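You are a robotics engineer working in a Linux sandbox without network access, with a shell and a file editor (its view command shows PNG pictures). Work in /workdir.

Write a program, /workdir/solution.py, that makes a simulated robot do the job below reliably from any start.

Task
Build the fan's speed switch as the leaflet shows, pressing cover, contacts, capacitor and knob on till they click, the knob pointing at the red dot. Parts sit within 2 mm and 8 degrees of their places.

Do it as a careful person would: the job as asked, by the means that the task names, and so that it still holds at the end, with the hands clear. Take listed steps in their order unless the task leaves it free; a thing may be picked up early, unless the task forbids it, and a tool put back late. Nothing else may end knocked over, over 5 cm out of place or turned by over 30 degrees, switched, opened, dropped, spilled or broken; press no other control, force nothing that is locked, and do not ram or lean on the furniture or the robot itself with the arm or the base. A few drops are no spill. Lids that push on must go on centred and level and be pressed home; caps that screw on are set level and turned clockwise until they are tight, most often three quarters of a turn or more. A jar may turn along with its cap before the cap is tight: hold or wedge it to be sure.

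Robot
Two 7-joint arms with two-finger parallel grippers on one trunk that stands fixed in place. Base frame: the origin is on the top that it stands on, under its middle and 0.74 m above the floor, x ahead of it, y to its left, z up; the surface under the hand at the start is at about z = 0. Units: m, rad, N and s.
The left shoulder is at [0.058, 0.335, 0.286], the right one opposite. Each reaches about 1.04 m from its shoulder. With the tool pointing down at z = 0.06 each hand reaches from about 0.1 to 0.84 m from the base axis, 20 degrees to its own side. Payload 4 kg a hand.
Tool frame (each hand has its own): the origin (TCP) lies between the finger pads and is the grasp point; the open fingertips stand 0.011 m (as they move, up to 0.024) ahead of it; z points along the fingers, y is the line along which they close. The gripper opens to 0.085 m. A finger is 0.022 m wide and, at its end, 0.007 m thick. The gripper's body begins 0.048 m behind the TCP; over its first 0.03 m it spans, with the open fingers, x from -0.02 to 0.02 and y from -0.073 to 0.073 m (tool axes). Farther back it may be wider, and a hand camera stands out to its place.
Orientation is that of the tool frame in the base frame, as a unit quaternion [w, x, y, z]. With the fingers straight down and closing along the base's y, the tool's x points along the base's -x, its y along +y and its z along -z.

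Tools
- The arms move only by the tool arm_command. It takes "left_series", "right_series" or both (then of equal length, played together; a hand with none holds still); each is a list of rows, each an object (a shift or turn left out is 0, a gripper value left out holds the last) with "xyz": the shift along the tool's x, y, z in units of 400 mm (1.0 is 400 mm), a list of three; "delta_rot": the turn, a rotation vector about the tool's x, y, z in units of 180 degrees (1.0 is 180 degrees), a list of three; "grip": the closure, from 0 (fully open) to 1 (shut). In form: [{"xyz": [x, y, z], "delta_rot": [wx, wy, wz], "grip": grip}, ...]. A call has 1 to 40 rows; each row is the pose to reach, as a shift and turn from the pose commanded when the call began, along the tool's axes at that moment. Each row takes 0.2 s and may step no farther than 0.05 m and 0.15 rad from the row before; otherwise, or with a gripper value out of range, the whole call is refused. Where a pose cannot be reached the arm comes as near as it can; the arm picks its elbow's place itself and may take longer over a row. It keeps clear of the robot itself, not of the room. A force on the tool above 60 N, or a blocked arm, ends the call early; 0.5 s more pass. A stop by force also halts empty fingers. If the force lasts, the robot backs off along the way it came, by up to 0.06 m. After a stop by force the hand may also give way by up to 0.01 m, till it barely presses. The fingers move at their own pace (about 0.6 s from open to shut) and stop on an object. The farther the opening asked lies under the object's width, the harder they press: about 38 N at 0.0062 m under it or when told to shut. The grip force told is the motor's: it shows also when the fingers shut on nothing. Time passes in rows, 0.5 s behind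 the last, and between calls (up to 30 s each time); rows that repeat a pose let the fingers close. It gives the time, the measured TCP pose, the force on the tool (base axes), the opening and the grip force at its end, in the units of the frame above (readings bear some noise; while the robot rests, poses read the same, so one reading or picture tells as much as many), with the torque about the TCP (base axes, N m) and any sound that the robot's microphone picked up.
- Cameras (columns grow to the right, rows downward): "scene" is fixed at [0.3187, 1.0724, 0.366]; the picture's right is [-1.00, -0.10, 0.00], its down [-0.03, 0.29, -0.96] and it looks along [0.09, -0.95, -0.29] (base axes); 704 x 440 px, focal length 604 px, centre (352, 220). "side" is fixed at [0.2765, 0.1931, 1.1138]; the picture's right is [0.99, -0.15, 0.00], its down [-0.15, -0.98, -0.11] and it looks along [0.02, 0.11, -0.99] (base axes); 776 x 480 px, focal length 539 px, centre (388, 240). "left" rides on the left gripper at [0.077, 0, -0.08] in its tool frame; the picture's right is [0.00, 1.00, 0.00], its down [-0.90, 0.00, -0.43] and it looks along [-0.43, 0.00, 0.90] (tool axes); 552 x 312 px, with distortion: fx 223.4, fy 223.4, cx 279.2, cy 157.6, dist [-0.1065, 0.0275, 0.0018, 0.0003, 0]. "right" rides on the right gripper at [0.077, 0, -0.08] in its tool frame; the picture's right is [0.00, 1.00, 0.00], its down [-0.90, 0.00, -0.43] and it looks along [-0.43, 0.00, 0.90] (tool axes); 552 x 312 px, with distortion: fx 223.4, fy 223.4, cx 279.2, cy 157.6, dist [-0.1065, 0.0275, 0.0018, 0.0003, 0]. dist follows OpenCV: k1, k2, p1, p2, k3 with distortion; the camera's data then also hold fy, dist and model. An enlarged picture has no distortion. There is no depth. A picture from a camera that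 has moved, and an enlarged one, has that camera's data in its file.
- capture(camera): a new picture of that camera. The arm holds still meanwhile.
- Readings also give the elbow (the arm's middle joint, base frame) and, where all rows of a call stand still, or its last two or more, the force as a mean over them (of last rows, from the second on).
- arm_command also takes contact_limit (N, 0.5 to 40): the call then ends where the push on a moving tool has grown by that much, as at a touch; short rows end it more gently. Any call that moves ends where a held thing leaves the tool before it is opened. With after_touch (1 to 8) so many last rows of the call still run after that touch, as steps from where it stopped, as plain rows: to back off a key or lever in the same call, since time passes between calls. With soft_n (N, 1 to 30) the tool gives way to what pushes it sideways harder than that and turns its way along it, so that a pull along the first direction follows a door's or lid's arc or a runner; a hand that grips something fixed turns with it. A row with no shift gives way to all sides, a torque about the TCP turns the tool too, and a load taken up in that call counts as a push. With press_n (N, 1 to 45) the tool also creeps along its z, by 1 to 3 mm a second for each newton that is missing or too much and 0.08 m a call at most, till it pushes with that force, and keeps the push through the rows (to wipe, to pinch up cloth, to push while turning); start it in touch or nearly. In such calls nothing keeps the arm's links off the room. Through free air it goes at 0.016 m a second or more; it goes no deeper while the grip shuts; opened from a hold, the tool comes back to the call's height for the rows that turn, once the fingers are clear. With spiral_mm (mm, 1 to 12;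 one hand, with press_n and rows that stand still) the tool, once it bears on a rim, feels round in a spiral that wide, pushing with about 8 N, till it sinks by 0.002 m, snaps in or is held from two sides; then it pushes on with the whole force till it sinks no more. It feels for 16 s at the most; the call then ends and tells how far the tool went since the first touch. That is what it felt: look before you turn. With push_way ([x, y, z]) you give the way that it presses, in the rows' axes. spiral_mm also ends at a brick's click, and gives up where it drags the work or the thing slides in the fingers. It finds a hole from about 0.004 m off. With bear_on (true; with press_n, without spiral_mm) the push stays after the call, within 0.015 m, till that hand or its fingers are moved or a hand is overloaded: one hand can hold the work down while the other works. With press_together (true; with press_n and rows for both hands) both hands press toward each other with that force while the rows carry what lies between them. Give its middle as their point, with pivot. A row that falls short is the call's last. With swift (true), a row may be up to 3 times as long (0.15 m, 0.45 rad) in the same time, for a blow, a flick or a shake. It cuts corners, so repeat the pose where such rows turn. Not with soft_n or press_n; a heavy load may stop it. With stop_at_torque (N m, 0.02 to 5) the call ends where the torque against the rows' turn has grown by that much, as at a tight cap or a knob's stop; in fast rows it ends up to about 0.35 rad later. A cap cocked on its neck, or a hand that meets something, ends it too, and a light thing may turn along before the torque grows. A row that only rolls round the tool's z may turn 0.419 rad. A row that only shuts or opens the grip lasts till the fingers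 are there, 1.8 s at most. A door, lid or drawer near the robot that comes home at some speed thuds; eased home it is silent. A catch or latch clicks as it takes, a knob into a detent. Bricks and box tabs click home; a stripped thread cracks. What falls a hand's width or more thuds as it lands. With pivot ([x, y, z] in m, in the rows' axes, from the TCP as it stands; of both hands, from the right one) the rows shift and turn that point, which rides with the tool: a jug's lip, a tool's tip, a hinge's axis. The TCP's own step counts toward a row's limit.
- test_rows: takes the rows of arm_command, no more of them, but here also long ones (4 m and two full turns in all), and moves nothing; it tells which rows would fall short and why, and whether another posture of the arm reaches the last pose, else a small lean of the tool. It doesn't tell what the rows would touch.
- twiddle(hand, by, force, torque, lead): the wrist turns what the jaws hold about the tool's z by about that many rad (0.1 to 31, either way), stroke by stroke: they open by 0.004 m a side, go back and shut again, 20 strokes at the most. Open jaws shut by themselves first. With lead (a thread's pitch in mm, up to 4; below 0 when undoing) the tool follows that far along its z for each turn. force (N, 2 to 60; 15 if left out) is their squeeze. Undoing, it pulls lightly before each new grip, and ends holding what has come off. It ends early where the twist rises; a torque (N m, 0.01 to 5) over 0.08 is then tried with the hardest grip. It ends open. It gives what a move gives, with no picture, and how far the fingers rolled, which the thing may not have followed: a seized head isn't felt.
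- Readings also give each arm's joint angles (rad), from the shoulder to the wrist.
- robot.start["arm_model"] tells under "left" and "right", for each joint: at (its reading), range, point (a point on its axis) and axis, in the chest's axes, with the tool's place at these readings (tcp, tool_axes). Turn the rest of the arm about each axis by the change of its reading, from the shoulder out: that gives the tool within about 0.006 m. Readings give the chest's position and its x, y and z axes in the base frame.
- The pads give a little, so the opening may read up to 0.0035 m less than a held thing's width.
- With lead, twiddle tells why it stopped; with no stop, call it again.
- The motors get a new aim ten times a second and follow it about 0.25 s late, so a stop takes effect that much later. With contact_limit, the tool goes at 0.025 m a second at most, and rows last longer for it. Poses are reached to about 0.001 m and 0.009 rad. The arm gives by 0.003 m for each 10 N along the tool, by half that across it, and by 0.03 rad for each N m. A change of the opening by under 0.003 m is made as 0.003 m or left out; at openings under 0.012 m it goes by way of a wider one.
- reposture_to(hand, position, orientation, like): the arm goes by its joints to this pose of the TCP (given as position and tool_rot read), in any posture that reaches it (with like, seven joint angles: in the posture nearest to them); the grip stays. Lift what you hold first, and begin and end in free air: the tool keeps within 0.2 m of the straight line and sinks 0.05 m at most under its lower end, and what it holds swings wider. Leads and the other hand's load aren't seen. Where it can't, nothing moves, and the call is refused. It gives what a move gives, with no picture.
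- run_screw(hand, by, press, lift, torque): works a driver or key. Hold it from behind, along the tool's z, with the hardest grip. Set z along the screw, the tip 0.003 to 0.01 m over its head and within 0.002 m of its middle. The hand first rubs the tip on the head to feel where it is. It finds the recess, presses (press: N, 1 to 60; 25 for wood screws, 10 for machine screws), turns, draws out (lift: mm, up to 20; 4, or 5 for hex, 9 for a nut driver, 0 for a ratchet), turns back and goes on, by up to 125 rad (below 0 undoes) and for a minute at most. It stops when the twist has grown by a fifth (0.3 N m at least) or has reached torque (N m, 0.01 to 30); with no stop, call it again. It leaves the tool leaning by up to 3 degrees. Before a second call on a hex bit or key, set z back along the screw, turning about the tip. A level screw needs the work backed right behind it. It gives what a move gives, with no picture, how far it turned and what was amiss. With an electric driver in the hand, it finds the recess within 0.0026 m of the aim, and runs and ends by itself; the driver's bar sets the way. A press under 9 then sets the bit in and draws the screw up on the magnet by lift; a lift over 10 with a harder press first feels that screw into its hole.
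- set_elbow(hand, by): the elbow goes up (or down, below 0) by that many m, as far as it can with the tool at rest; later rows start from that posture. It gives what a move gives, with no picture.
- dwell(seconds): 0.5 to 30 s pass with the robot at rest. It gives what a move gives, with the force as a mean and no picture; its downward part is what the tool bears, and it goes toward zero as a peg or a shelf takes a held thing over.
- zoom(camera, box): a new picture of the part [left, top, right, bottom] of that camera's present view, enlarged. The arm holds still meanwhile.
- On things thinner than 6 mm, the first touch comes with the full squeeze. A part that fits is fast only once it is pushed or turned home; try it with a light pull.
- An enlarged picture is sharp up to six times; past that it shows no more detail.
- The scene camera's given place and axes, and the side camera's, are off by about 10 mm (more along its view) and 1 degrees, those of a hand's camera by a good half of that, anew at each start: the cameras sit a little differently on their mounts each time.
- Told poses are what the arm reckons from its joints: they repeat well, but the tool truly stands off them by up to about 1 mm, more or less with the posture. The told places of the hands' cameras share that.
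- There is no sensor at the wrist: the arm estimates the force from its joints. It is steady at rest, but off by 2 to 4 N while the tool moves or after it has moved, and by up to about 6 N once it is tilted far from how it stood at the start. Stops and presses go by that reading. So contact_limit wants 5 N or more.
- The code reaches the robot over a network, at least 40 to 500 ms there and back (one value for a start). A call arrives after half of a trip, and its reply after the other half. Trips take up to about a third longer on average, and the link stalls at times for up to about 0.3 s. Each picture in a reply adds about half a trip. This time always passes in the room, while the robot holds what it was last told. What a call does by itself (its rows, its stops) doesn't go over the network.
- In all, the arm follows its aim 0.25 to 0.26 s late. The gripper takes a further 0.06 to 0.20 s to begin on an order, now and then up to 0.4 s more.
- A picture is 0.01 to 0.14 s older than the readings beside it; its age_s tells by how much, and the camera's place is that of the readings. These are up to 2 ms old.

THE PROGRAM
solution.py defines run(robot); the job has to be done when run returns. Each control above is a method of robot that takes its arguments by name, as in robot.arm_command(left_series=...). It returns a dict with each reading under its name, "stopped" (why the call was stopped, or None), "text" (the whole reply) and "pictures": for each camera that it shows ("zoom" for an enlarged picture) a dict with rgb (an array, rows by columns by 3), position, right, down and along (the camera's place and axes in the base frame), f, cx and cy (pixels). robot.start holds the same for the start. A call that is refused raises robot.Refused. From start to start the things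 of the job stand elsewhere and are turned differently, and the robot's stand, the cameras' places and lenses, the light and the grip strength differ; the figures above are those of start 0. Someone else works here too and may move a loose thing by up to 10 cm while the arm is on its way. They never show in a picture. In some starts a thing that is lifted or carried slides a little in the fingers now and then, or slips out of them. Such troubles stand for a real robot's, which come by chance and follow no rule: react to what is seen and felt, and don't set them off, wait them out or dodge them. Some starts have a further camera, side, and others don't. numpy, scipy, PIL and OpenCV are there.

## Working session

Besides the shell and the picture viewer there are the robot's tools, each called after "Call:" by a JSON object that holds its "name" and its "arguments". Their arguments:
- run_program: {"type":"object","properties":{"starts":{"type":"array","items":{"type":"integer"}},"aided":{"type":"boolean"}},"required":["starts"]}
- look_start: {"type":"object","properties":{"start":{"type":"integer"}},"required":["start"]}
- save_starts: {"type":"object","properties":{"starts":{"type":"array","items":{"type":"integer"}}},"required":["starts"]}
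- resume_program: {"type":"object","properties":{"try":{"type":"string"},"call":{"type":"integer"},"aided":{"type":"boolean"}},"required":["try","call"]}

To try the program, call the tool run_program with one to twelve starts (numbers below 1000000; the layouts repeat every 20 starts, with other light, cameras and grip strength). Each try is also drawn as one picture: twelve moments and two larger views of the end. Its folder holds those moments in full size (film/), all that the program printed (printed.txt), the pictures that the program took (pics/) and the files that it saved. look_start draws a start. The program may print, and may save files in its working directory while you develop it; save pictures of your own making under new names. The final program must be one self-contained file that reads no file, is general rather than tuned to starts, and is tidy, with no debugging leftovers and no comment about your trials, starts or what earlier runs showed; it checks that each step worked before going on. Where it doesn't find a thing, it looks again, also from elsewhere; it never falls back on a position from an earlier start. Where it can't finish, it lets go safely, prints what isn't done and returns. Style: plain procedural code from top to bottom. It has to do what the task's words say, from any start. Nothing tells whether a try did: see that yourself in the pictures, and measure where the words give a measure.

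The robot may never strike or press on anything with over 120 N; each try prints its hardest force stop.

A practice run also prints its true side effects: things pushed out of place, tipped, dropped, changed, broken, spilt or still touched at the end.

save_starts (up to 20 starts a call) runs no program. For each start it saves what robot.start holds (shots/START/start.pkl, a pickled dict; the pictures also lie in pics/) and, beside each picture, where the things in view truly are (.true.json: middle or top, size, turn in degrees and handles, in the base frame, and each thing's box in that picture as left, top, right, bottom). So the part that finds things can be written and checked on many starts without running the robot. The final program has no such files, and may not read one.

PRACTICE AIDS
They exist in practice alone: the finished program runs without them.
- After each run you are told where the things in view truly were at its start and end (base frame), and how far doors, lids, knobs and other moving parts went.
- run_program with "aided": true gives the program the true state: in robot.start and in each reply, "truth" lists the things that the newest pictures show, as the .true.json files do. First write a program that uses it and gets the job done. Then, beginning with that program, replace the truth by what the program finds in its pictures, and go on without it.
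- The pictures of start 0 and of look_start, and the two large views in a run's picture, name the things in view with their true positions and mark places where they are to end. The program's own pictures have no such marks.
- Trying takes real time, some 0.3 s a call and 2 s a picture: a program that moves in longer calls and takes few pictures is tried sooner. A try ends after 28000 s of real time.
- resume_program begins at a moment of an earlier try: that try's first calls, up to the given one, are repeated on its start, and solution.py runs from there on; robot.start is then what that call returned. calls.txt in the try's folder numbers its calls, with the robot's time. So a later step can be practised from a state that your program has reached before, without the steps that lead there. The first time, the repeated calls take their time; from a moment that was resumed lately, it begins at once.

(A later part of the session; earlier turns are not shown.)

```bash
cd /workdir && cat src/p50_arm.py src/p55_cameras.py src/p60_room.py
```

```text
# ---------------------------------------------------------------- the arms

HANDS = ('left', 'right')
UPPER_ARM, FOREARM, WRIST_TO_TCP, SHOULDER_HEIGHT = 0.4208, 0.3143, 0.3095, 0.286
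FULL_OPENING, TOOL_GIVE, JOINT_STIFFNESS = 0.085, 0.34 * MM, 1500
CAMERA_MOUNT = pose((0.077, 0, -0.0802), turn((0, -0.4448, 0)) @ turn((0, 0, np.pi / 2)))
DOWN = np.diag([-1.0, 1.0, -1.0])
CAMERA_BODY, WRIST = (0.08, 0, -0.085), (0, 0, -WRIST_TO_TCP)
CLEAR_HEIGHT, WAITING_REACH, WAITING_HEIGHT = 0.075, 0.27, 0.2

now = {}


class Trouble(Exception):
    """Something that keeps the present attempt from going on."""


def begin(robot):
    now.clear()
    now.update(robot=robot, reading=robot.start, hand=None, held=None, snapped=False, placed=[], loose=[],
               lost={kind: [] for kind in KINDS},
               aim={}, settled={}, mount={}, tone={hand: np.log((150, 170, 145)) for hand in HANDS},
               lens={hand: robot.start['pictures'][hand] for hand in HANDS},
               base={hand: np.array(robot.start['arm_model'][hand]['point'][0][:2]) for hand in HANDS})
    for hand in HANDS:
        take_reading(hand, robot.start)


def ask(control, **arguments):
    """Calls one of the robot's controls, and listens for a part that snaps in."""
    try:
        reply = getattr(now['robot'], control)(**arguments)
    except now['robot'].Refused as refusal:
        raise Trouble('%s was refused: %s' % (control, refusal))
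    now['snapped'] |= any(line.startswith('heard') and ('snap' in line or 'click' in line)
                          for line in reply['text'].split('\n'))
    return reply


def take_reading(hand, reading):
    """Notes a reply after which the commanded pose is the measured one."""
    now['reading'] = reading
    now['aim'][hand], now['settled'][hand] = tool_pose(hand), 0


def other(hand):
    return HANDS[1 - HANDS.index(hand)]


def tool_pose(hand):
    w, x, y, z = now['reading'][hand + '_tool_rot']
    return pose(now['reading'][hand + '_position'], Rotation.from_quat([x, y, z, w]).as_matrix())


def opening(hand):
    return now['reading'][hand + '_opening']


def held_things(hand):
    return [(KINDS[now['held']['kind']]['shape'], tool_pose(hand) @ now['held']['hold'])] if now['held'] else []


def hanging(hand):
    """How far the fingers, or the part in them, reach under the TCP."""
    lows = [apply(T, shape['edges'])[..., 2].min() for shape, T in held_things(hand)]
    return max([0.025] + [tool_pose(hand)[2, 3] - low for low in lows])


def pointing_down(position, heading, lean=(0, 0)):
    """The tool down, with its camera looking toward the heading; lean is a turn about the base's x and y."""
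    return pose(position, turn((*lean, 0)) @ turn((0, 0, heading)) @ DOWN)


def heading_of(T):
    return yaw_of(T[:3, :3] @ DOWN)


def lean_of(T):
    return turn_of(T[:3, :3] @ DOWN @ turn((0, 0, -heading_of(T))))[:2]


def wrist_of(T):
    return apply(T, WRIST)


def bearing(hand, position):
    """Distance and direction of a place from the arm's base."""
    x, y = np.asarray(position)[:2] - now['base'][hand]
    return np.hypot(x, y), np.arctan2(y, x)


def around(hand, distance, direction):
    return now['base'][hand] + distance * np.array([np.cos(direction), np.sin(direction)])


def wrist_roll(hand, T):
    return wrap(heading_of(T) - bearing(hand, wrist_of(T))[1] - np.pi)


def stretch(hand, T):
    """The distance from the shoulder to the wrist."""
    return np.linalg.norm(wrist_of(T) - (*now['base'][hand], SHOULDER_HEIGHT))


def elbow_up(hand, T):
    """The joint angles that hold an upright tool at T with the elbow straight up."""
    out, direction = bearing(hand, wrist_of(T))
    elbow = np.arccos(min(1.0, (stretch(hand, T) ** 2 - UPPER_ARM ** 2 - FOREARM ** 2) / (2 * UPPER_ARM * FOREARM)))
    shoulder = (np.arctan2(out, wrist_of(T)[2] - SHOULDER_HEIGHT)
                - np.arctan2(FOREARM * np.sin(elbow), UPPER_ARM + FOREARM * np.cos(elbow)))
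    sign = -1 if hand == 'left' else 1
    return np.array([sign * direction, shoulder, 0, elbow, 0, np.pi - shoulder - elbow, sign * wrist_roll(hand, T)])


def upright_elbow(hand, T):
    """Where that elbow stands."""
    shoulder = elbow_up(hand, T)[1]
    return np.r_[around(hand, UPPER_ARM * np.sin(shoulder), bearing(hand, wrist_of(T))[1]),
                 SHOULDER_HEIGHT + UPPER_ARM * np.cos(shoulder)]


def depth_on_bench(point):
    """How far a point lies behind the middle of the work, toward the leaflet and the wall."""
    return apply(inverse(now['bench']), (point[0], point[1], 0))[1]


def near_shelf(elbow):
    """How far a raised elbow stands behind the middle of the work. Soon behind it begins the shelf on the wall."""
    return depth_on_bench(elbow) if elbow[2] > 0.58 else -1.0


def rows_to(hand, poses):
    """Rows that lead through the poses. Their turns count on past half a circle."""
    rows, last = [], np.zeros(3)
    for T in poses:
        shift, vector = difference(now['aim'][hand], T).reshape(2, 3)
        last = min((vector + k * 2 * np.pi * unit(vector) for k in (0, -1, 1)), key=lambda v: np.linalg.norm(v - last))
        rows.append({'xyz': (shift / 0.4).tolist(), 'delta_rot': (last / np.pi).tolist()})
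    return rows


def send(hand, poses, gap=None, touching=False, **options):
    """Plays the poses as rows, with the fingers at gap. Tells why the call stopped, if it did."""
    rows = rows_to(hand, poses)
    if gap is not None:
        rows[0]['grip'] = float(np.clip(1 - gap / FULL_OPENING, 0, 1))
    now['reading'] = reading = ask('arm_command', **{hand + '_series': rows}, **options)
    error = difference(poses[-1], tool_pose(hand))
    if reading['stopped'] or 'press_n' in options:
        take_reading(hand, reading)
    elif touching:
        now['aim'][hand] = poses[-1]
    else:
        # The commanded pose isn't told, and the joints move in small steps: average it from the readings.
        strayed = np.linalg.norm(error[:3]) > 2.5 * MM or np.linalg.norm(error[3:]) > 0.02
        now['settled'][hand] = 1 if strayed else min(now['settled'][hand] + 1, 10)
        now['aim'][hand] = nudged(poses[-1], error / now['settled'][hand])
    return reading['stopped']


def line(start, goal, pace=0.03):
    step = difference(start, goal)
    count = int(max(np.linalg.norm(step[:3]) / pace, np.linalg.norm(step[3:]) / 0.12)) + 1
    return [nudged(start, step * (i + 1) / count) for i in range(count)]


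def slide(hand, goal, pace=0.02, **options):
    """A short straight move."""
    return send(hand, line(now['aim'][hand], goal, pace) + [goal], **options)


def feel_down(hand, goal, force, pace=0.005):
    """Goes over the goal and straight down to it, or until the push has grown by the force. Tells whether it was stopped."""
    over = raised(goal, now['aim'][hand][2, 3] - goal[2, 3])
    poses = line(now['aim'][hand], over, 0.005) + [over] + line(over, goal, max(pace, (over - goal)[2, 3] / 25)) + [goal]
    stopped = send(hand, poses, contact_limit=force, touching=True)
    if stopped:
        now['aim'][hand] = raised(goal, tool_pose(hand)[2, 3] - goal[2, 3])
    return bool(stopped)


def give(hand):
    """How the tool gives way to each newton from below: upward, and outward as the shoulder and the elbow yield."""
    levers = tool_pose(hand)[:3, 3] - np.array([(*now['base'][hand], SHOULDER_HEIGHT), now['reading'][hand + '_elbow']])
    return TOOL_GIVE * UP + np.cross(np.cross(levers, UP), levers).sum(0) / JOINT_STIFFNESS


def load(hand):
    return max(0.0, now['reading'][hand + '_ft_force'][2])


def press(hand, force, way, **options):
    """Creeps the given way till the tool pushes with the force."""
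    T = now['aim'][hand]
    if not send(hand, [T] * 5, press_n=force, push_way=(unit(way) @ T[:3, :3]).tolist(), **options):
        now['aim'][hand] = shifted(now['aim'][hand], -give(hand) * load(hand))


def set_fingers(hand, gap, touching=False):
    send(hand, [now['aim'][hand]] * 2, gap=gap, touching=touching)


def lift_clear(hand):
    T = now['aim'][hand]
    if T[2, 3] < CLEAR_HEIGHT + hanging(hand) - 2 * MM:
        slide(hand, raised(T, CLEAR_HEIGHT + hanging(hand) - T[2, 3]), 0.01)


def kept_off(point, centre, distance):
    """The shift that takes a point out to at least that distance from an upright axis."""
    away = np.r_[point[:2] - centre, 0]
    return max(0.0, distance - np.linalg.norm(away)) * unit(away)


def swing(hand, start, goal):
    """The way between two poses that keeps off the robot's columns and within the wrist's range of roll."""
    stations = [np.r_[T[:3, 3], lean_of(T), wrist_roll(hand, T)] for T in (start, goal)]
    length = max(np.linalg.norm((goal - start)[:2, 3]), 0.1 * abs(stations[1][5] - stations[0][5]))
    guards = [(point, centre, ample) for point, ample in (((0, 0, 0), 0.19), (CAMERA_BODY, 0.16))
              for centre in (np.zeros(2), now['base'][other(hand)])] + [(WRIST, now['base'][hand], 0.26)]
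    directions = [bearing(hand, end)[1] for end in stations]
    if np.ptp(directions) > 2:
        stations.insert(1, np.r_[around(hand, 0.35, np.mean(directions)), np.mean(stations, 0)[2:]])

    def pose_of(values):
        direction = bearing(hand, wrist_of(pointing_down(values[:3], 0, values[3:5])))[1]
        return pointing_down(values[:3], direction + np.pi + values[5], values[3:5])

    def pose_at(share):
        values = np.array([np.interp(share, np.linspace(0, 1, len(stations)), row) for row in np.transpose(stations)])
        for point, centre, ample in guards:
            first, last = [np.linalg.norm(apply(T, point)[:2] - centre) for T in (start, goal)]
            least = min(ample, first + 0.5 * length * share, last + 0.5 * length * (1 - share))
            values[:3] += kept_off(apply(pose_of(values), point), centre, least)
        return pose_of(values)

    shares = np.linspace(0, 1, 41)
    samples = [pose_at(share) for share in shares]
    steps = np.array([difference(A, B) for A, B in zip(samples, samples[1:])])
    rows = np.maximum(np.linalg.norm(steps[:, :3], axis=1) / 0.035, np.linalg.norm(steps[:, 3:], axis=1) / 0.13)
    rows = np.r_[0, np.cumsum(rows + 1e-6)]
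    return [pose_at(share) for share in np.interp(np.linspace(0, rows[-1], int(rows[-1]) + 2)[1:], rows, shares)]


def route(hand, start, goal):
    """Up and across to over the goal."""
    over = [raised(T, max(0.0, CLEAR_HEIGHT + hanging(hand) - T[2, 3])) for T in (start, goal)]
    up = line(start, over[0], 0.02) + [over[0]] if over[0][2, 3] > start[2, 3] else []
    return up + swing(hand, *over)


def reachable(hand, *goals):
    """Whether the arm could go to these poses, one after the other."""
    poses, start = [], now['aim'][hand]
    for goal in goals:
        way = route(hand, start, goal)
        poses += way[::-(len(way) // 18 + 1)][::-1] + [goal]
        start = goal
    try:
        return 'every row is in reach' in ask('test_rows', **{hand + '_series': rows_to(hand, poses)})['text']
    except Trouble:
        return False


def elbow_aside(hand):
    """How far the elbow stands out of the upright plane through the shoulder and the wrist."""
    out, direction = bearing(hand, now['reading'][hand + '_elbow'])
    return abs(out * np.sin(direction - bearing(hand, wrist_of(tool_pose(hand)))[1]))


def move_elbow(hand, height):
    by = height - now['reading'][hand + '_elbow'][2]
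    take_reading(hand, ask('set_elbow', hand=hand, by=by))


def travel(hand, goal, gap=None):
    """Goes to the goal, or to a clear height over it. Keeps the elbow upright: aside it would meet the furniture."""
    poses = route(hand, now['aim'][hand], goal)
    rows = 6 if max(near_shelf(upright_elbow(hand, T)) for T in poses) > -0.03 else 13
    for part in np.array_split(np.array(poses), len(poses) // rows + 1):
        if send(hand, [*part, part[-1]], gap=gap):
            raise Trouble('a move was stopped: %s' % now['reading']['stopped'])
        if np.linalg.norm(difference(part[-1], tool_pose(hand))[:3]) > 5 * MM:
            raise Trouble('the %s arm does not reach its goal' % hand)
        elbow = now['reading'][hand + '_elbow']
        if elbow_aside(hand) > 0.07 or near_shelf(elbow) > max(0.0, near_shelf(upright_elbow(hand, part[-1]))) + 0.012:
            move_elbow(hand, elbow[2] + 0.1)


def stand_upright(hand):
    """Takes the posture with the elbow straight up, where the tool stands."""
    T = now['aim'][hand]
    T = pointing_down(T[:3, 3], bearing(hand, T[:3, 3])[1] + np.pi + np.clip(wrist_roll(hand, T), -2.5, 2.5))
    if abs(elbow_up(hand, T) - now['reading'][hand + '_joint angles']).max() > 0.5:
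        x, y, z, w = Rotation.from_matrix(T[:3, :3]).as_quat().tolist()
        take_reading(hand, ask('reposture_to', hand=hand, position=T[:3, 3].tolist(), orientation=[w, x, y, z],
                               like=elbow_up(hand, T).tolist()))
        if now['reading']['stopped']:
            raise Trouble('the %s elbow could not be raised' % hand)


# ---------------------------------------------------------------- the cameras

MOSAIC_CELL = 0.45 * MM


def told_pose(picture):
    axes = np.stack([picture['right'], picture['down'], picture['along']], 1)
    return pose(picture['position'], Rotation.from_matrix(axes).as_matrix())


def fixed_views(pictures):
    return [view_of(picture, told_pose(picture)) for picture in pictures.values()]


def mount_of(hand):
    return now['mount'].get(hand, CAMERA_MOUNT)


def hand_view(hand, picture):
    """A hand camera's picture, with the camera's corrected pose, the tool's pose and the fingers in it."""
    tool = told_pose(picture) @ inverse(CAMERA_MOUNT)
    view = view_of(picture, tool @ mount_of(hand))
    view.update({'tool': tool, 'fingers': (finger_shape(opening(hand), 0.4), tool), 'tray tone': now['tone'][hand]})
    return view


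def wide_view(hand):
    view = hand_view(hand, ask('capture', camera=hand)['pictures'][hand])
    if tray_tone(view) is not None:
        now['tone'][hand] = view['tray tone'] = tray_tone(view)
    return view


def lens_pixels(hand, points):
    """Where points fall in the hand camera's plain picture, and that picture's size."""
    lens = now['lens'][hand]
    q = apply(inverse(tool_pose(hand) @ mount_of(hand)), points)
    xy = q[:, :2] / np.maximum(q[:, 2:], 0.01)
    r2 = np.minimum((xy ** 2).sum(1, keepdims=True), 2)
    k1, k2 = lens.get('dist', (0, 0))[:2]
    size = np.array(lens['rgb'].shape[1::-1])
    return np.clip(lens['f'] * xy * (1 + k1 * r2 + k2 * r2 ** 2) + (lens['cx'], lens['cy']), 0, size), size


def enlarged(hand, middle, half, size):
    middle = np.clip(middle, half, size - half)
    edges = np.r_[middle - half, middle + half].round().astype(int).tolist()
    return hand_view(hand, ask('zoom', camera=hand, box=edges)['pictures']['zoom'])


def look_at(hand, points, margin):
    """An enlarged picture from the hand's camera that shows the points with a margin round them."""
    pixels, size = lens_pixels(hand, (np.asarray(points)[:, None] + margin * np.r_[np.eye(3), -np.eye(3)]).reshape(-1, 3))
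    low, high = pixels.min(0), pixels.max(0)
    return enlarged(hand, (low + high) / 2, size / 2 * np.clip(((high - low) / size).max(), 1 / 6, 0.98), size)


def mosaic(hand, centre, half):
    """A sharp view straight down on a square of the table, pieced together from enlarged pictures."""
    cell, enlargement = MOSAIC_CELL, 2.5
    pixels, size = lens_pixels(hand, level_grid(centre, half, half / 4, 0).reshape(-1, 3))
    low, high, reach = pixels.min(0), pixels.max(0), size / 2 / enlargement
    counts = np.ceil(np.maximum(high - low - 2 * reach, 0) / (1.85 * reach)).astype(int) + 1
    columns, rows = [np.linspace(low[k] + reach[k], high[k] - reach[k], counts[k]) for k in (0, 1)]
    pieces = [enlarged(hand, np.array([u, v]), reach, size) for u in columns for v in rows]
    floor = level_grid(centre, half, cell, 0)
    total, weights = 0, 1e-6
    for piece in pieces:
        spots = project(piece, floor)[0]
        weight = np.clip(np.minimum(spots - 2, piece['size'] - 3 - spots).min(-1, keepdims=True), 0, 20)
        total, weights = total + weight * colours_at({**piece, 'tones': piece['rgb']}, floor), weights + weight
    eye = pieces[0]['camera'][:3, 3]
    flat = {'rgb': (total / weights).astype(np.uint8), 'f': eye[2] / cell,
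            'cx': (eye[1] - floor[0, 0, 1]) / cell + 0.5, 'cy': (eye[0] - floor[0, 0, 0]) / cell + 0.5}
    view = view_of(flat, pose(eye, [[0, 1, 0], [1, 0, 0], [0, 0, -1]]))
    view.update({key: pieces[0][key] for key in ('tool', 'fingers', 'tray tone')}, shown=weights[..., 0] > 1)
    return view


# ---------------------------------------------------------------- room for the arms

def has_room(hand):
    """Whether the arm stands in front of the work. Behind it, the wall and its shelf leave the elbow no room."""
    return depth_on_bench(now['base'][hand]) < 0


def camera_room(T):
    """The distance from the hand's camera to the nearest of the robot's three columns."""
    return np.linalg.norm(np.array([(0, 0), *now['base'].values()]) - apply(T, CAMERA_BODY)[:2], axis=1).min()


def within_reach(hand, T):
    """A first test of a pose: the arm's stretch, the wrist's roll, and room for the camera and the elbow."""
    return (0.249 < stretch(hand, T) < 0.725 and abs(wrist_roll(hand, T)) < 2.75 and camera_room(T) > 0.09
            and near_shelf(upright_elbow(hand, T)) < 0.04)


def near_leaflet(T):
    """How deep the hand reaches into the space that is left to the leaflet, which leans back behind the foot."""
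    corners = apply(inverse(now['bench']) @ T, [(0.105, 0, -0.06), (0, 0.06, 0.01), (0, -0.06, 0.01)])
    x, y, z = corners.T
    return max(0.0, np.minimum(y - 0.15 - 0.7 * z, 0.3 - abs(x)).max())


def crowding(hand, T):
    """A cost for coming near to the leaflet, the shelf or the robot's columns."""
    return (near_leaflet(T) / (2 * MM) + max(0.0, near_shelf(upright_elbow(hand, T))) / (6 * MM)
            + max(0.0, 0.145 - camera_room(T)) / (10 * MM))


def effort(hand, start, goal):
    """A measure of how long a move takes."""
    return max(np.linalg.norm(goal[:2, 3] - start[:2, 3]) / 0.25, abs(wrist_roll(hand, goal) - wrist_roll(hand, start)))


def draw_in(hand):
    """Takes the tool from its start to just ahead of its shoulder. An elbow that stands aside is kept from rising."""
    start, inward = now['aim'][hand], 1 if hand == 'right' else -1
    wrist = now['reading'][hand + '_joint angles'][6]
    heading = heading_of(start) - bearing(hand, start[:3, 3])[1] + inward * (0.17 + np.clip(wrist, -2, 2) - wrist)
    goal = pointing_down((*around(hand, WAITING_REACH, inward * 0.17), WAITING_HEIGHT), heading)
    if elbow_aside(hand) < 0.08:
        slide(hand, goal, 0.03)
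        return
    height = now['reading'][hand + '_elbow'][2]
    for T in line(start, goal):
        if slide(hand, T, 0.04, contact_limit=20):
            raise Trouble('the %s arm met something on its way in' % hand)
        if now['reading'][hand + '_elbow'][2] > height + 0.008:
            move_elbow(hand, height)


def out_of_the_way(hand, position, slack=0.0):
    """Whether an arm with its tool at this position points away from the work."""
    base = now['base'][hand]
    arm = np.linspace(base, position[:2], 12)
    return all(np.linalg.norm(arm - place[:2], axis=1).min() > min(0.26, 0.94 * np.linalg.norm(place[:2] - base)) - slack
               for place in (now['foot'][:3, 3], *now['trays']))


def park(hand):
    """Swings an arm outward till it is out of the other's way. One that has no room only lifts its elbow."""
    start = now['aim'][hand]
    if not has_room(hand) and elbow_aside(hand) > 0.08:
        move_elbow(hand, 0.625)
    if not has_room(hand) or out_of_the_way(hand, start[:3, 3], 0.02):
        return
    if hand not in now['mount']:
        stand_upright(hand)
    for direction in np.arange(0, 2.0, 0.05) * (1 if hand == 'left' else -1):
        position = (*around(hand, WAITING_REACH, direction), WAITING_HEIGHT)
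        if out_of_the_way(hand, position):
            break
    roll = np.clip(wrist_roll(hand, now['aim'][hand]), -2, 2)
    travel(hand, pointing_down(position, direction + np.pi + roll))


def go_over(hand, place, height=0.17, gap=None, dislike=lambda heading: 0):
    """Brings the hand's camera over a place, with a heading that isn't disliked."""
    options = []
    for shift in grid((0.12, 0, 0), (0, 0.12, 0), 0.03):
        for heading in yaw_of(now['foot']) + ALL_ROUND:
            T = pointing_down((*(place[:2] + shift[:2]), height), heading)
            if within_reach(hand, T) and not near_leaflet(T):
                ahead, aside = T[:2, :2].T @ shift[:2]
                cost = np.hypot(ahead - 0.02, 0.6 * aside) / 0.02 + effort(hand, now['aim'][hand], T)
                options.append((cost + crowding(hand, T) + 8 * dislike(heading), T))
    options.sort(key=lambda option: option[0])
    for _, T in options[:4] + options[4::12]:
        if reachable(hand, T):
            travel(hand, T, gap)
            return
    raise Trouble('the %s arm finds no place to look from' % hand)


def elsewhere(*headings):
    """A dislike of these headings."""
    return lambda heading: sum((1 + np.cos(heading - old)) ** 2 / 2 for old in headings)
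```

```bash
cd /workdir && cat src/p70_foot.py src/p75_find.py src/p80_loose.py
```

```text
# ---------------------------------------------------------------- finding the foot

def box_corners(T, width, depth, bottom, top):
    return apply(T, np.array([(x * width / 2, y * depth / 2, z) for x in (-1, 1) for y in (-1, 1) for z in (bottom, top)]) * MM)


def fitting_corners(foot):
    return box_corners(foot, 165, 125, DECK, DECK + 10) + apply(pose(rotation=foot[:3, :3]), (0, 0.01, 0))


def seat_of(step):
    """The part's place, in the foot's axes. The knob's pointer, along its -y, is to point at the red dot."""
    return upright(*np.array(step['place']) * MM, now['dot'] + np.pi / 2 if step['kind'] == 'knob' else 0)


def placed_things(foot, but=None):
    return [(KINDS[step['kind']]['shape'], foot @ seat_of(step)) for step in now['placed'] if step != but]


def at_depths(view, guesses, count, step=0.005):
    """The guesses, and each of them nearer to the camera and farther from it by up to count steps."""
    ray = unit(guesses[0][:3, 3] - view['camera'][:3, 3])
    return [shifted(T, k * step * ray) for T in guesses for k in sorted(range(-count, count + 1), key=abs)]


def search_foot(hand):
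    """Looks for the foot in the hand camera's whole picture. Gives its pose, or None."""
    sure, rough = rough_foot([wide_view(hand)])
    if sure < 0.2:
        return None
    view = look_at(hand, box_corners(rough, 200, 200, 0, DECK), 0.02)
    shape = joined(FOOT, *[moved(*thing) for thing in placed_things(np.eye(4))])
    guesses = [upright(*rough[:2, 3], 0, yaw) for yaw in np.arange(0, 2 * np.pi, 0.07)]
    guesses = at_depths(view, guesses, 0 if hand in now['mount'] else 1, 0.012)
    T, quality = locate(view, shape, guesses, grid((0.045, 0, 0), (0, 0.045, 0), 3 * MM), 3 * MM,
                        (0.01, 0.01, 0.01, 0.02, 0.02, 0.05), [view['fingers'], *held_things(hand)])
    return T if quality > 0.45 else None


def find_foot(hand):
    """Finds the foot with the hand's camera: from over the place where it is thought to be, then from round there."""
    for shift in ((0, 0), (0, -0.08), (-0.18, 0), (0.18, 0), (-0.3, -0.08), (0.3, -0.08)):
        try:
            go_over(hand, apply(now['foot'], (*shift, 0)), gap=None if now['held'] else FULL_OPENING)
        except Trouble:
            continue
        T = search_foot(hand)
        if T is not None:
            now['foot'] = upright(*T[:2, 3], 0, yaw_of(T))
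            return
    raise Trouble('the fan foot is not to be seen')


def solve_mount(hand, sightings):
    """Finds how the camera sits on the hand, and the foot on the table, from sightings of it at several headings."""
    marks = box_corners(np.eye(4), 140, 110, DECK, POST_TOP)

    def misfits(x):
        foot = now['foot'] @ upright(x[6], x[7], 0, x[8])
        errors = [x[:6] / (0.02, 0.02, 0.02, 0.03, 0.03, 0.03)]
        for view, T in sightings:
            corrected = {**view, 'camera': view['tool'] @ nudged(CAMERA_MOUNT, x[:6])}
            errors.append((project(corrected, apply(foot, marks))[0] - project(view, apply(T, marks))[0]).ravel())
        return np.concatenate(errors)

    fit = least_squares(misfits, np.zeros(9), x_scale=0.001, loss='soft_l1')
    now['mount'][hand] = nudged(CAMERA_MOUNT, fit.x[:6])
    now['foot'] = now['foot'] @ upright(fit.x[6], fit.x[7], 0, fit.x[8])
    return np.sqrt(np.mean(fit.fun[6:] ** 2))


def find_red_dot(sightings):
    """The direction from the knob's shaft to the red dot, in the foot's axes."""
    angles = np.arange(360) * np.pi / 180
    ring = np.array([circle(radius, DECK, *DIAL, corners=360) for radius in np.arange(21, 27)]) * MM
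    colours = np.array([colours_at(view, apply(T, ring)) for view, T in sightings])
    redness = np.maximum((colours[..., 0] - colours[..., 1]) / (colours.sum(-1) + 30) - 0.1, 0).sum((0, 1))
    if redness.max() < 0.5:
        raise Trouble('the red dot is not to be seen')
    near = np.cos(angles - angles[redness.argmax()]) > 0.95
    return np.angle((near * redness * np.exp(1j * angles)).sum())


def calibrate(hand):
    """Measures the camera's true place on the hand by looking at the foot from all round. Gives those sightings."""
    for attempt in range(3):
        find_foot(hand)
        middle = apply(now['foot'], (0, -0.01 * attempt, 0.14))
        sign = np.sign(wrist_roll(hand, now['aim'][hand])) or 1
        sightings = []
        for roll in sign * np.array([2.2, 0.75, -0.75, -2.2]):
            goal = pointing_down(middle, bearing(hand, middle)[1] + np.pi + roll)
            if not reachable(hand, goal):
                continue
            travel(hand, goal)
            view = look_at(hand, fitting_corners(now['foot']), 0.015)
            others = [view['fingers'], *placed_things(now['foot'])]
            guesses = at_depths(view, [nudged(now['foot'], (0, 0, 0, 0, 0, yaw)) for yaw in np.arange(-2, 3) * 0.017], 5)
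            T, quality = locate(view, FOOT, guesses, grid((0.036, 0, 0), (0, 0.036, 0), 1.5 * MM), 1.5 * MM,
                                (0.01, 0.01, 0.01, 0.02, 0.02, 0.03), others)
            T, quality = refine(view, FITTINGS, T, T, (0.01, 0.01, 0.01, 0.03, 0.03, 0.03),
                                [view['fingers'], *placed_things(T)], (3, 3, 2, 2, 1.5, 1.5, 1.5), 900)
            if quality > 0.55:
                sightings.append((view, T))
        if len(sightings) >= 3 and solve_mount(hand, sightings) < 1.2:
            return sightings
    now['mount'].pop(hand, None)
    raise Trouble('the %s camera could not be calibrated' % hand)


def take_over(hand):
    """Makes this hand the working one."""
    if now['hand'] != hand:
        park(other(hand))
        now['hand'] = hand
    if hand not in now['mount']:
        stand_upright(hand)
        sightings = calibrate(hand)
        if 'dot' not in now:
            now['dot'] = find_red_dot(sightings)


def find_trays(hand):
    """Looks at both trays from high over the foot. The line between them runs along the wall."""
    bench = pose(now['foot'][:3, 3], now['bench'][:3, :3])
    go_over(hand, bench[:3, 3], 0.26, dislike=lambda heading: 2 * abs(np.cos(heading - yaw_of(bench))))
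    view = wide_view(hand)
    for i, side in enumerate((-1, 1)):
        place = apply(bench, (side * TRAY_DISTANCE, TRAY_DEPTH, 0))
        floor = level_grid(place, 0.2, 0.005, TRAY_FLOOR)
        share = share_within(colour_is('green', colours_at(view, floor)), 0.125 / 0.005)
        now['trays'][i] = floor[share > 0.95 * share.max()].mean(0) if share.max() > 0.3 else place
    x, y, _ = now['trays'][1] - now['trays'][0]
    now['bench'] = upright(*np.mean(now['trays'], 0)[:2], 0, np.arctan2(y, x)) @ pose((0, -TRAY_DEPTH, 0))


def set_out(robot):
    """Finds the work roughly in the start pictures, and brings the arms to where they can begin."""
    pictures = robot.start['pictures']
    for cameras in (['scene'], list(pictures)):
        sure, bench = rough_foot(fixed_views({name: pictures[name] for name in cameras if name in pictures}))
        if sure > 0.6:
            break
    if bench is None:
        raise Trouble('the fan foot is not to be seen')
    now.update(bench=bench, foot=bench, trays=[apply(bench, (side * TRAY_DISTANCE, TRAY_DEPTH, 0)) for side in (-1, 1)])
    first = min(HANDS, key=lambda hand: bearing(hand, bench[:3, 3])[0])
    draw_in(other(first))
    draw_in(first)
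    now['hand'] = first
    take_over(first)
    find_trays(first)
    park(other(first))
    now['unseen'] = now['trays'][::-1]


# ---------------------------------------------------------------- finding the loose parts

def corners_of(kind, T):
    width, depth, height = KINDS[kind]['size']
    return box_corners(T, width, depth, 0, height)


def thing(part):
    return KINDS[part['kind']]['shape'], part['pose']


def wanted(kind):
    """How many parts of this kind have yet to go on the foot."""
    return sum(step['kind'] == kind for step in STEPS if step not in now['placed'])


def tint_agreement(view, mask, part, blind):
    """How well the mask of its tints fills a part's outline and ends there (0 to 1)."""
    away = distance_to(silhouette(view, [thing(part)])) * MOSAIC_CELL
    inside, outside = away == 0, (away > 2 * MM) & (away < 5 * MM) & ~blind
    overhang = distance_to(mask | blind)[inside].max() * MOSAIC_CELL
    if not outside.any() or blind[inside].mean() > 0.15 or overhang > 9.5 * MM:
        return 0.0
    return min(1.0, mask[inside].mean() / 0.55) * (1 - mask[outside].mean())


def ground_level(view, tints, patch):
    """The height of what a patch of a mosaic lies on: a tray, the table or the foot. None for anything else."""
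    away = distance_to(patch) * MOSAIC_CELL
    ring = (away > 1 * MM) & (away < 8 * MM)
    on_foot = abs(apply(inverse(now['foot']), on_plane(view, np.argwhere(patch).mean(0)[::-1], DECK * MM))[:2]).max() < 0.1
    levels = {'green': TRAY_FLOOR, 'wood': 0.0, **({'teal': DECK * MM} if on_foot else {})}
    tint = max(levels, key=lambda tint: tints[tint][ring].sum())
    return levels[tint] if tints[tint][ring].mean() > 0.25 else None


def patches(mask):
    """The patches of a mask that are wider than mere fringes."""
    for operation, size in ((cv2.MORPH_CLOSE, 5), (cv2.MORPH_OPEN, 7)):
        mask = cv2.morphologyEx(mask.astype(np.uint8), operation, cv2.getStructuringElement(cv2.MORPH_ELLIPSE, (size, size)))
    count, labels, stats, _ = cv2.connectedComponentsWithStats(mask)
    return [labels == i for i in range(1, count) if stats[i, cv2.CC_STAT_AREA] > 100]


def fit_patch(view, kind, patch, level):
    """Poses of a part of this kind on a patch, with their qualities."""
    if level is None:
        return []
    shape, size, period = [KINDS[kind][key] for key in ('shape', 'size', 'period')]
    spots = on_plane(view, np.argwhere(patch)[:, ::-1], level + size[2] / 2 * MM)[:, :2]
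    middle = (spots.min(0) + spots.max(0)) / 2
    share = patch.sum() / max(1, silhouette(view, [(shape, upright(*middle, level, 0))]).sum())
    if not 0.2 < share < 4:
        return []
    span = np.maximum(np.ptp(spots, axis=0) - min(size[:2]) * MM, 0) / 2 + 6 * MM
    if max(size) > 100:
        span = np.minimum(span, 20 * MM)
    yaws = np.linspace(0, period, int(period * max(size[:2]) / 1.8) + 1, endpoint=False)
    return fits_of(view, shape, [upright(*middle, level, yaw) for yaw in yaws], grid((span[0], 0, 0), (0, span[1], 0), 1.2 * MM),
                   1.2 * MM, ON_GROUND, [view['fingers']], 12 if max(size) > 100 else 4)


def parts_in(view):
    """The loose parts that a mosaic shows, the surest first."""
    built = [(FITTINGS, now['foot']), *placed_things(now['foot'])]
    blind = (distance_to(silhouette(view, [view['fingers'], *built])) < 5) | ~view['shown']
    tints, candidates, parts = tint_masks(view), [], []
    for kind in filter(wanted, KINDS):
        mask = np.any([tints[tint] for tint in KINDS[kind]['tints'].split()], 0) & ~blind
        for patch in patches(mask):
            for T, quality in fit_patch(view, kind, patch, ground_level(view, tints, patch)):
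                if quality > 0.35 and in_picture(view, project(view, corners_of(kind, T))[0], 0).all():
                    part = {'kind': kind, 'pose': T}
                    candidates.append({**part, 'score': quality * tint_agreement(view, mask, part, blind)})
    for part in sorted(candidates, key=lambda part: -part['score']):
        outline, taken = silhouette(view, [thing(part)]), silhouette(view, map(thing, parts))
        if (part['score'] > 0.36 and (outline & taken).sum() < 0.4 * outline.sum()
                and sum(known['kind'] == part['kind'] for known in parts) < wanted(part['kind'])):
            parts.append(part)
    return parts


def hand_for(place):
    """The hand that is to look at a place: the working one, unless the other reaches it better."""
    def awkward(hand):
        return max(0.0, abs(bearing(hand, place)[0] - 0.42) - 0.18) + 0.02 * (hand != now['hand'])
    return min(filter(has_room, HANDS), key=awkward, default=now['hand'])


def survey(place, *shunned):
    """Looks at a square of the table, and notes the loose parts that lie there now."""
    hand, half = hand_for(place), 0.15
    take_over(hand)
    go_over(hand, place, gap=FULL_OPENING, dislike=elsewhere(*shunned))
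    found = parts_in(mosaic(hand, place, half))
    now['loose'] = found + [part for part in now['loose'] if abs(part['pose'][:2, 3] - place[:2]).max() > half - 0.02
                            and all(np.linalg.norm(part['pose'][:2, 3] - new['pose'][:2, 3]) > 0.01 for new in found)]


def best_known(kind, least):
    """The surest loose part of this kind, or first one that lies on the foot; None if none scores enough."""
    known = [part for part in now['loose'] if part['kind'] == kind and part['score'] > least]
    if not known:
        return None
    part = max(known, key=lambda part: part['score'] + (part['pose'][2, 3] > DECK / 2 * MM))
    if KINDS[kind]['period'] == np.pi and np.cos(yaw_of(part['pose']) - yaw_of(now['bench'])) < 0:
        part['pose'] = nudged(part['pose'], (0, 0, 0, 0, 0, np.pi))
    return part


def find_part(kind):
    """A loose part of this kind, or None. Looks where something is expected, then all round from other sides."""
    while now['lost'][kind] or (now['unseen'] and not best_known(kind, 0.46)):
        survey((now['lost'][kind] or now['unseen']).pop())
    ring = [apply(now['bench'], (x, y, 0)) for y in (0, -0.18, 0.12) for x in (0, -0.22, 0.22, -0.42, 0.42)]
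    for place in [*now['trays'], *ring]:
        if best_known(kind, 0):
            break
        try:
            survey(place, heading_of(now['aim'][now['hand']]))
        except Trouble:
            continue
    return best_known(kind, 0)


def forget(part):
    now['loose'] = [known for known in now['loose'] if known is not part]


def sight_part(hand, part, span):
    """Measures a loose part from where the hand stands. Along a long part, the search is wider."""
    kind, T = part['kind'], part['pose']
    along = span * (1 + KINDS[kind]['size'][0] / 60) * T[:3, 0]
    view = look_at(hand, np.r_[corners_of(kind, T) + along, corners_of(kind, T) - along], span)
    guesses = [nudged(T, (0, 0, 0, 0, 0, yaw)) for yaw in (0, -0.02, 0.02, -0.04, 0.04, -0.06, 0.06)]
    T, quality = locate(view, KINDS[kind]['shape'], guesses, grid(along, span * T[:3, 1], 0.6 * MM), 0.6 * MM,
                        ON_GROUND, [view['fingers'], (FITTINGS, now['foot']), *placed_things(now['foot'])])
    if quality < 0.42:
        raise Trouble('the %s is not where it was' % kind)
    part['pose'] = T
```

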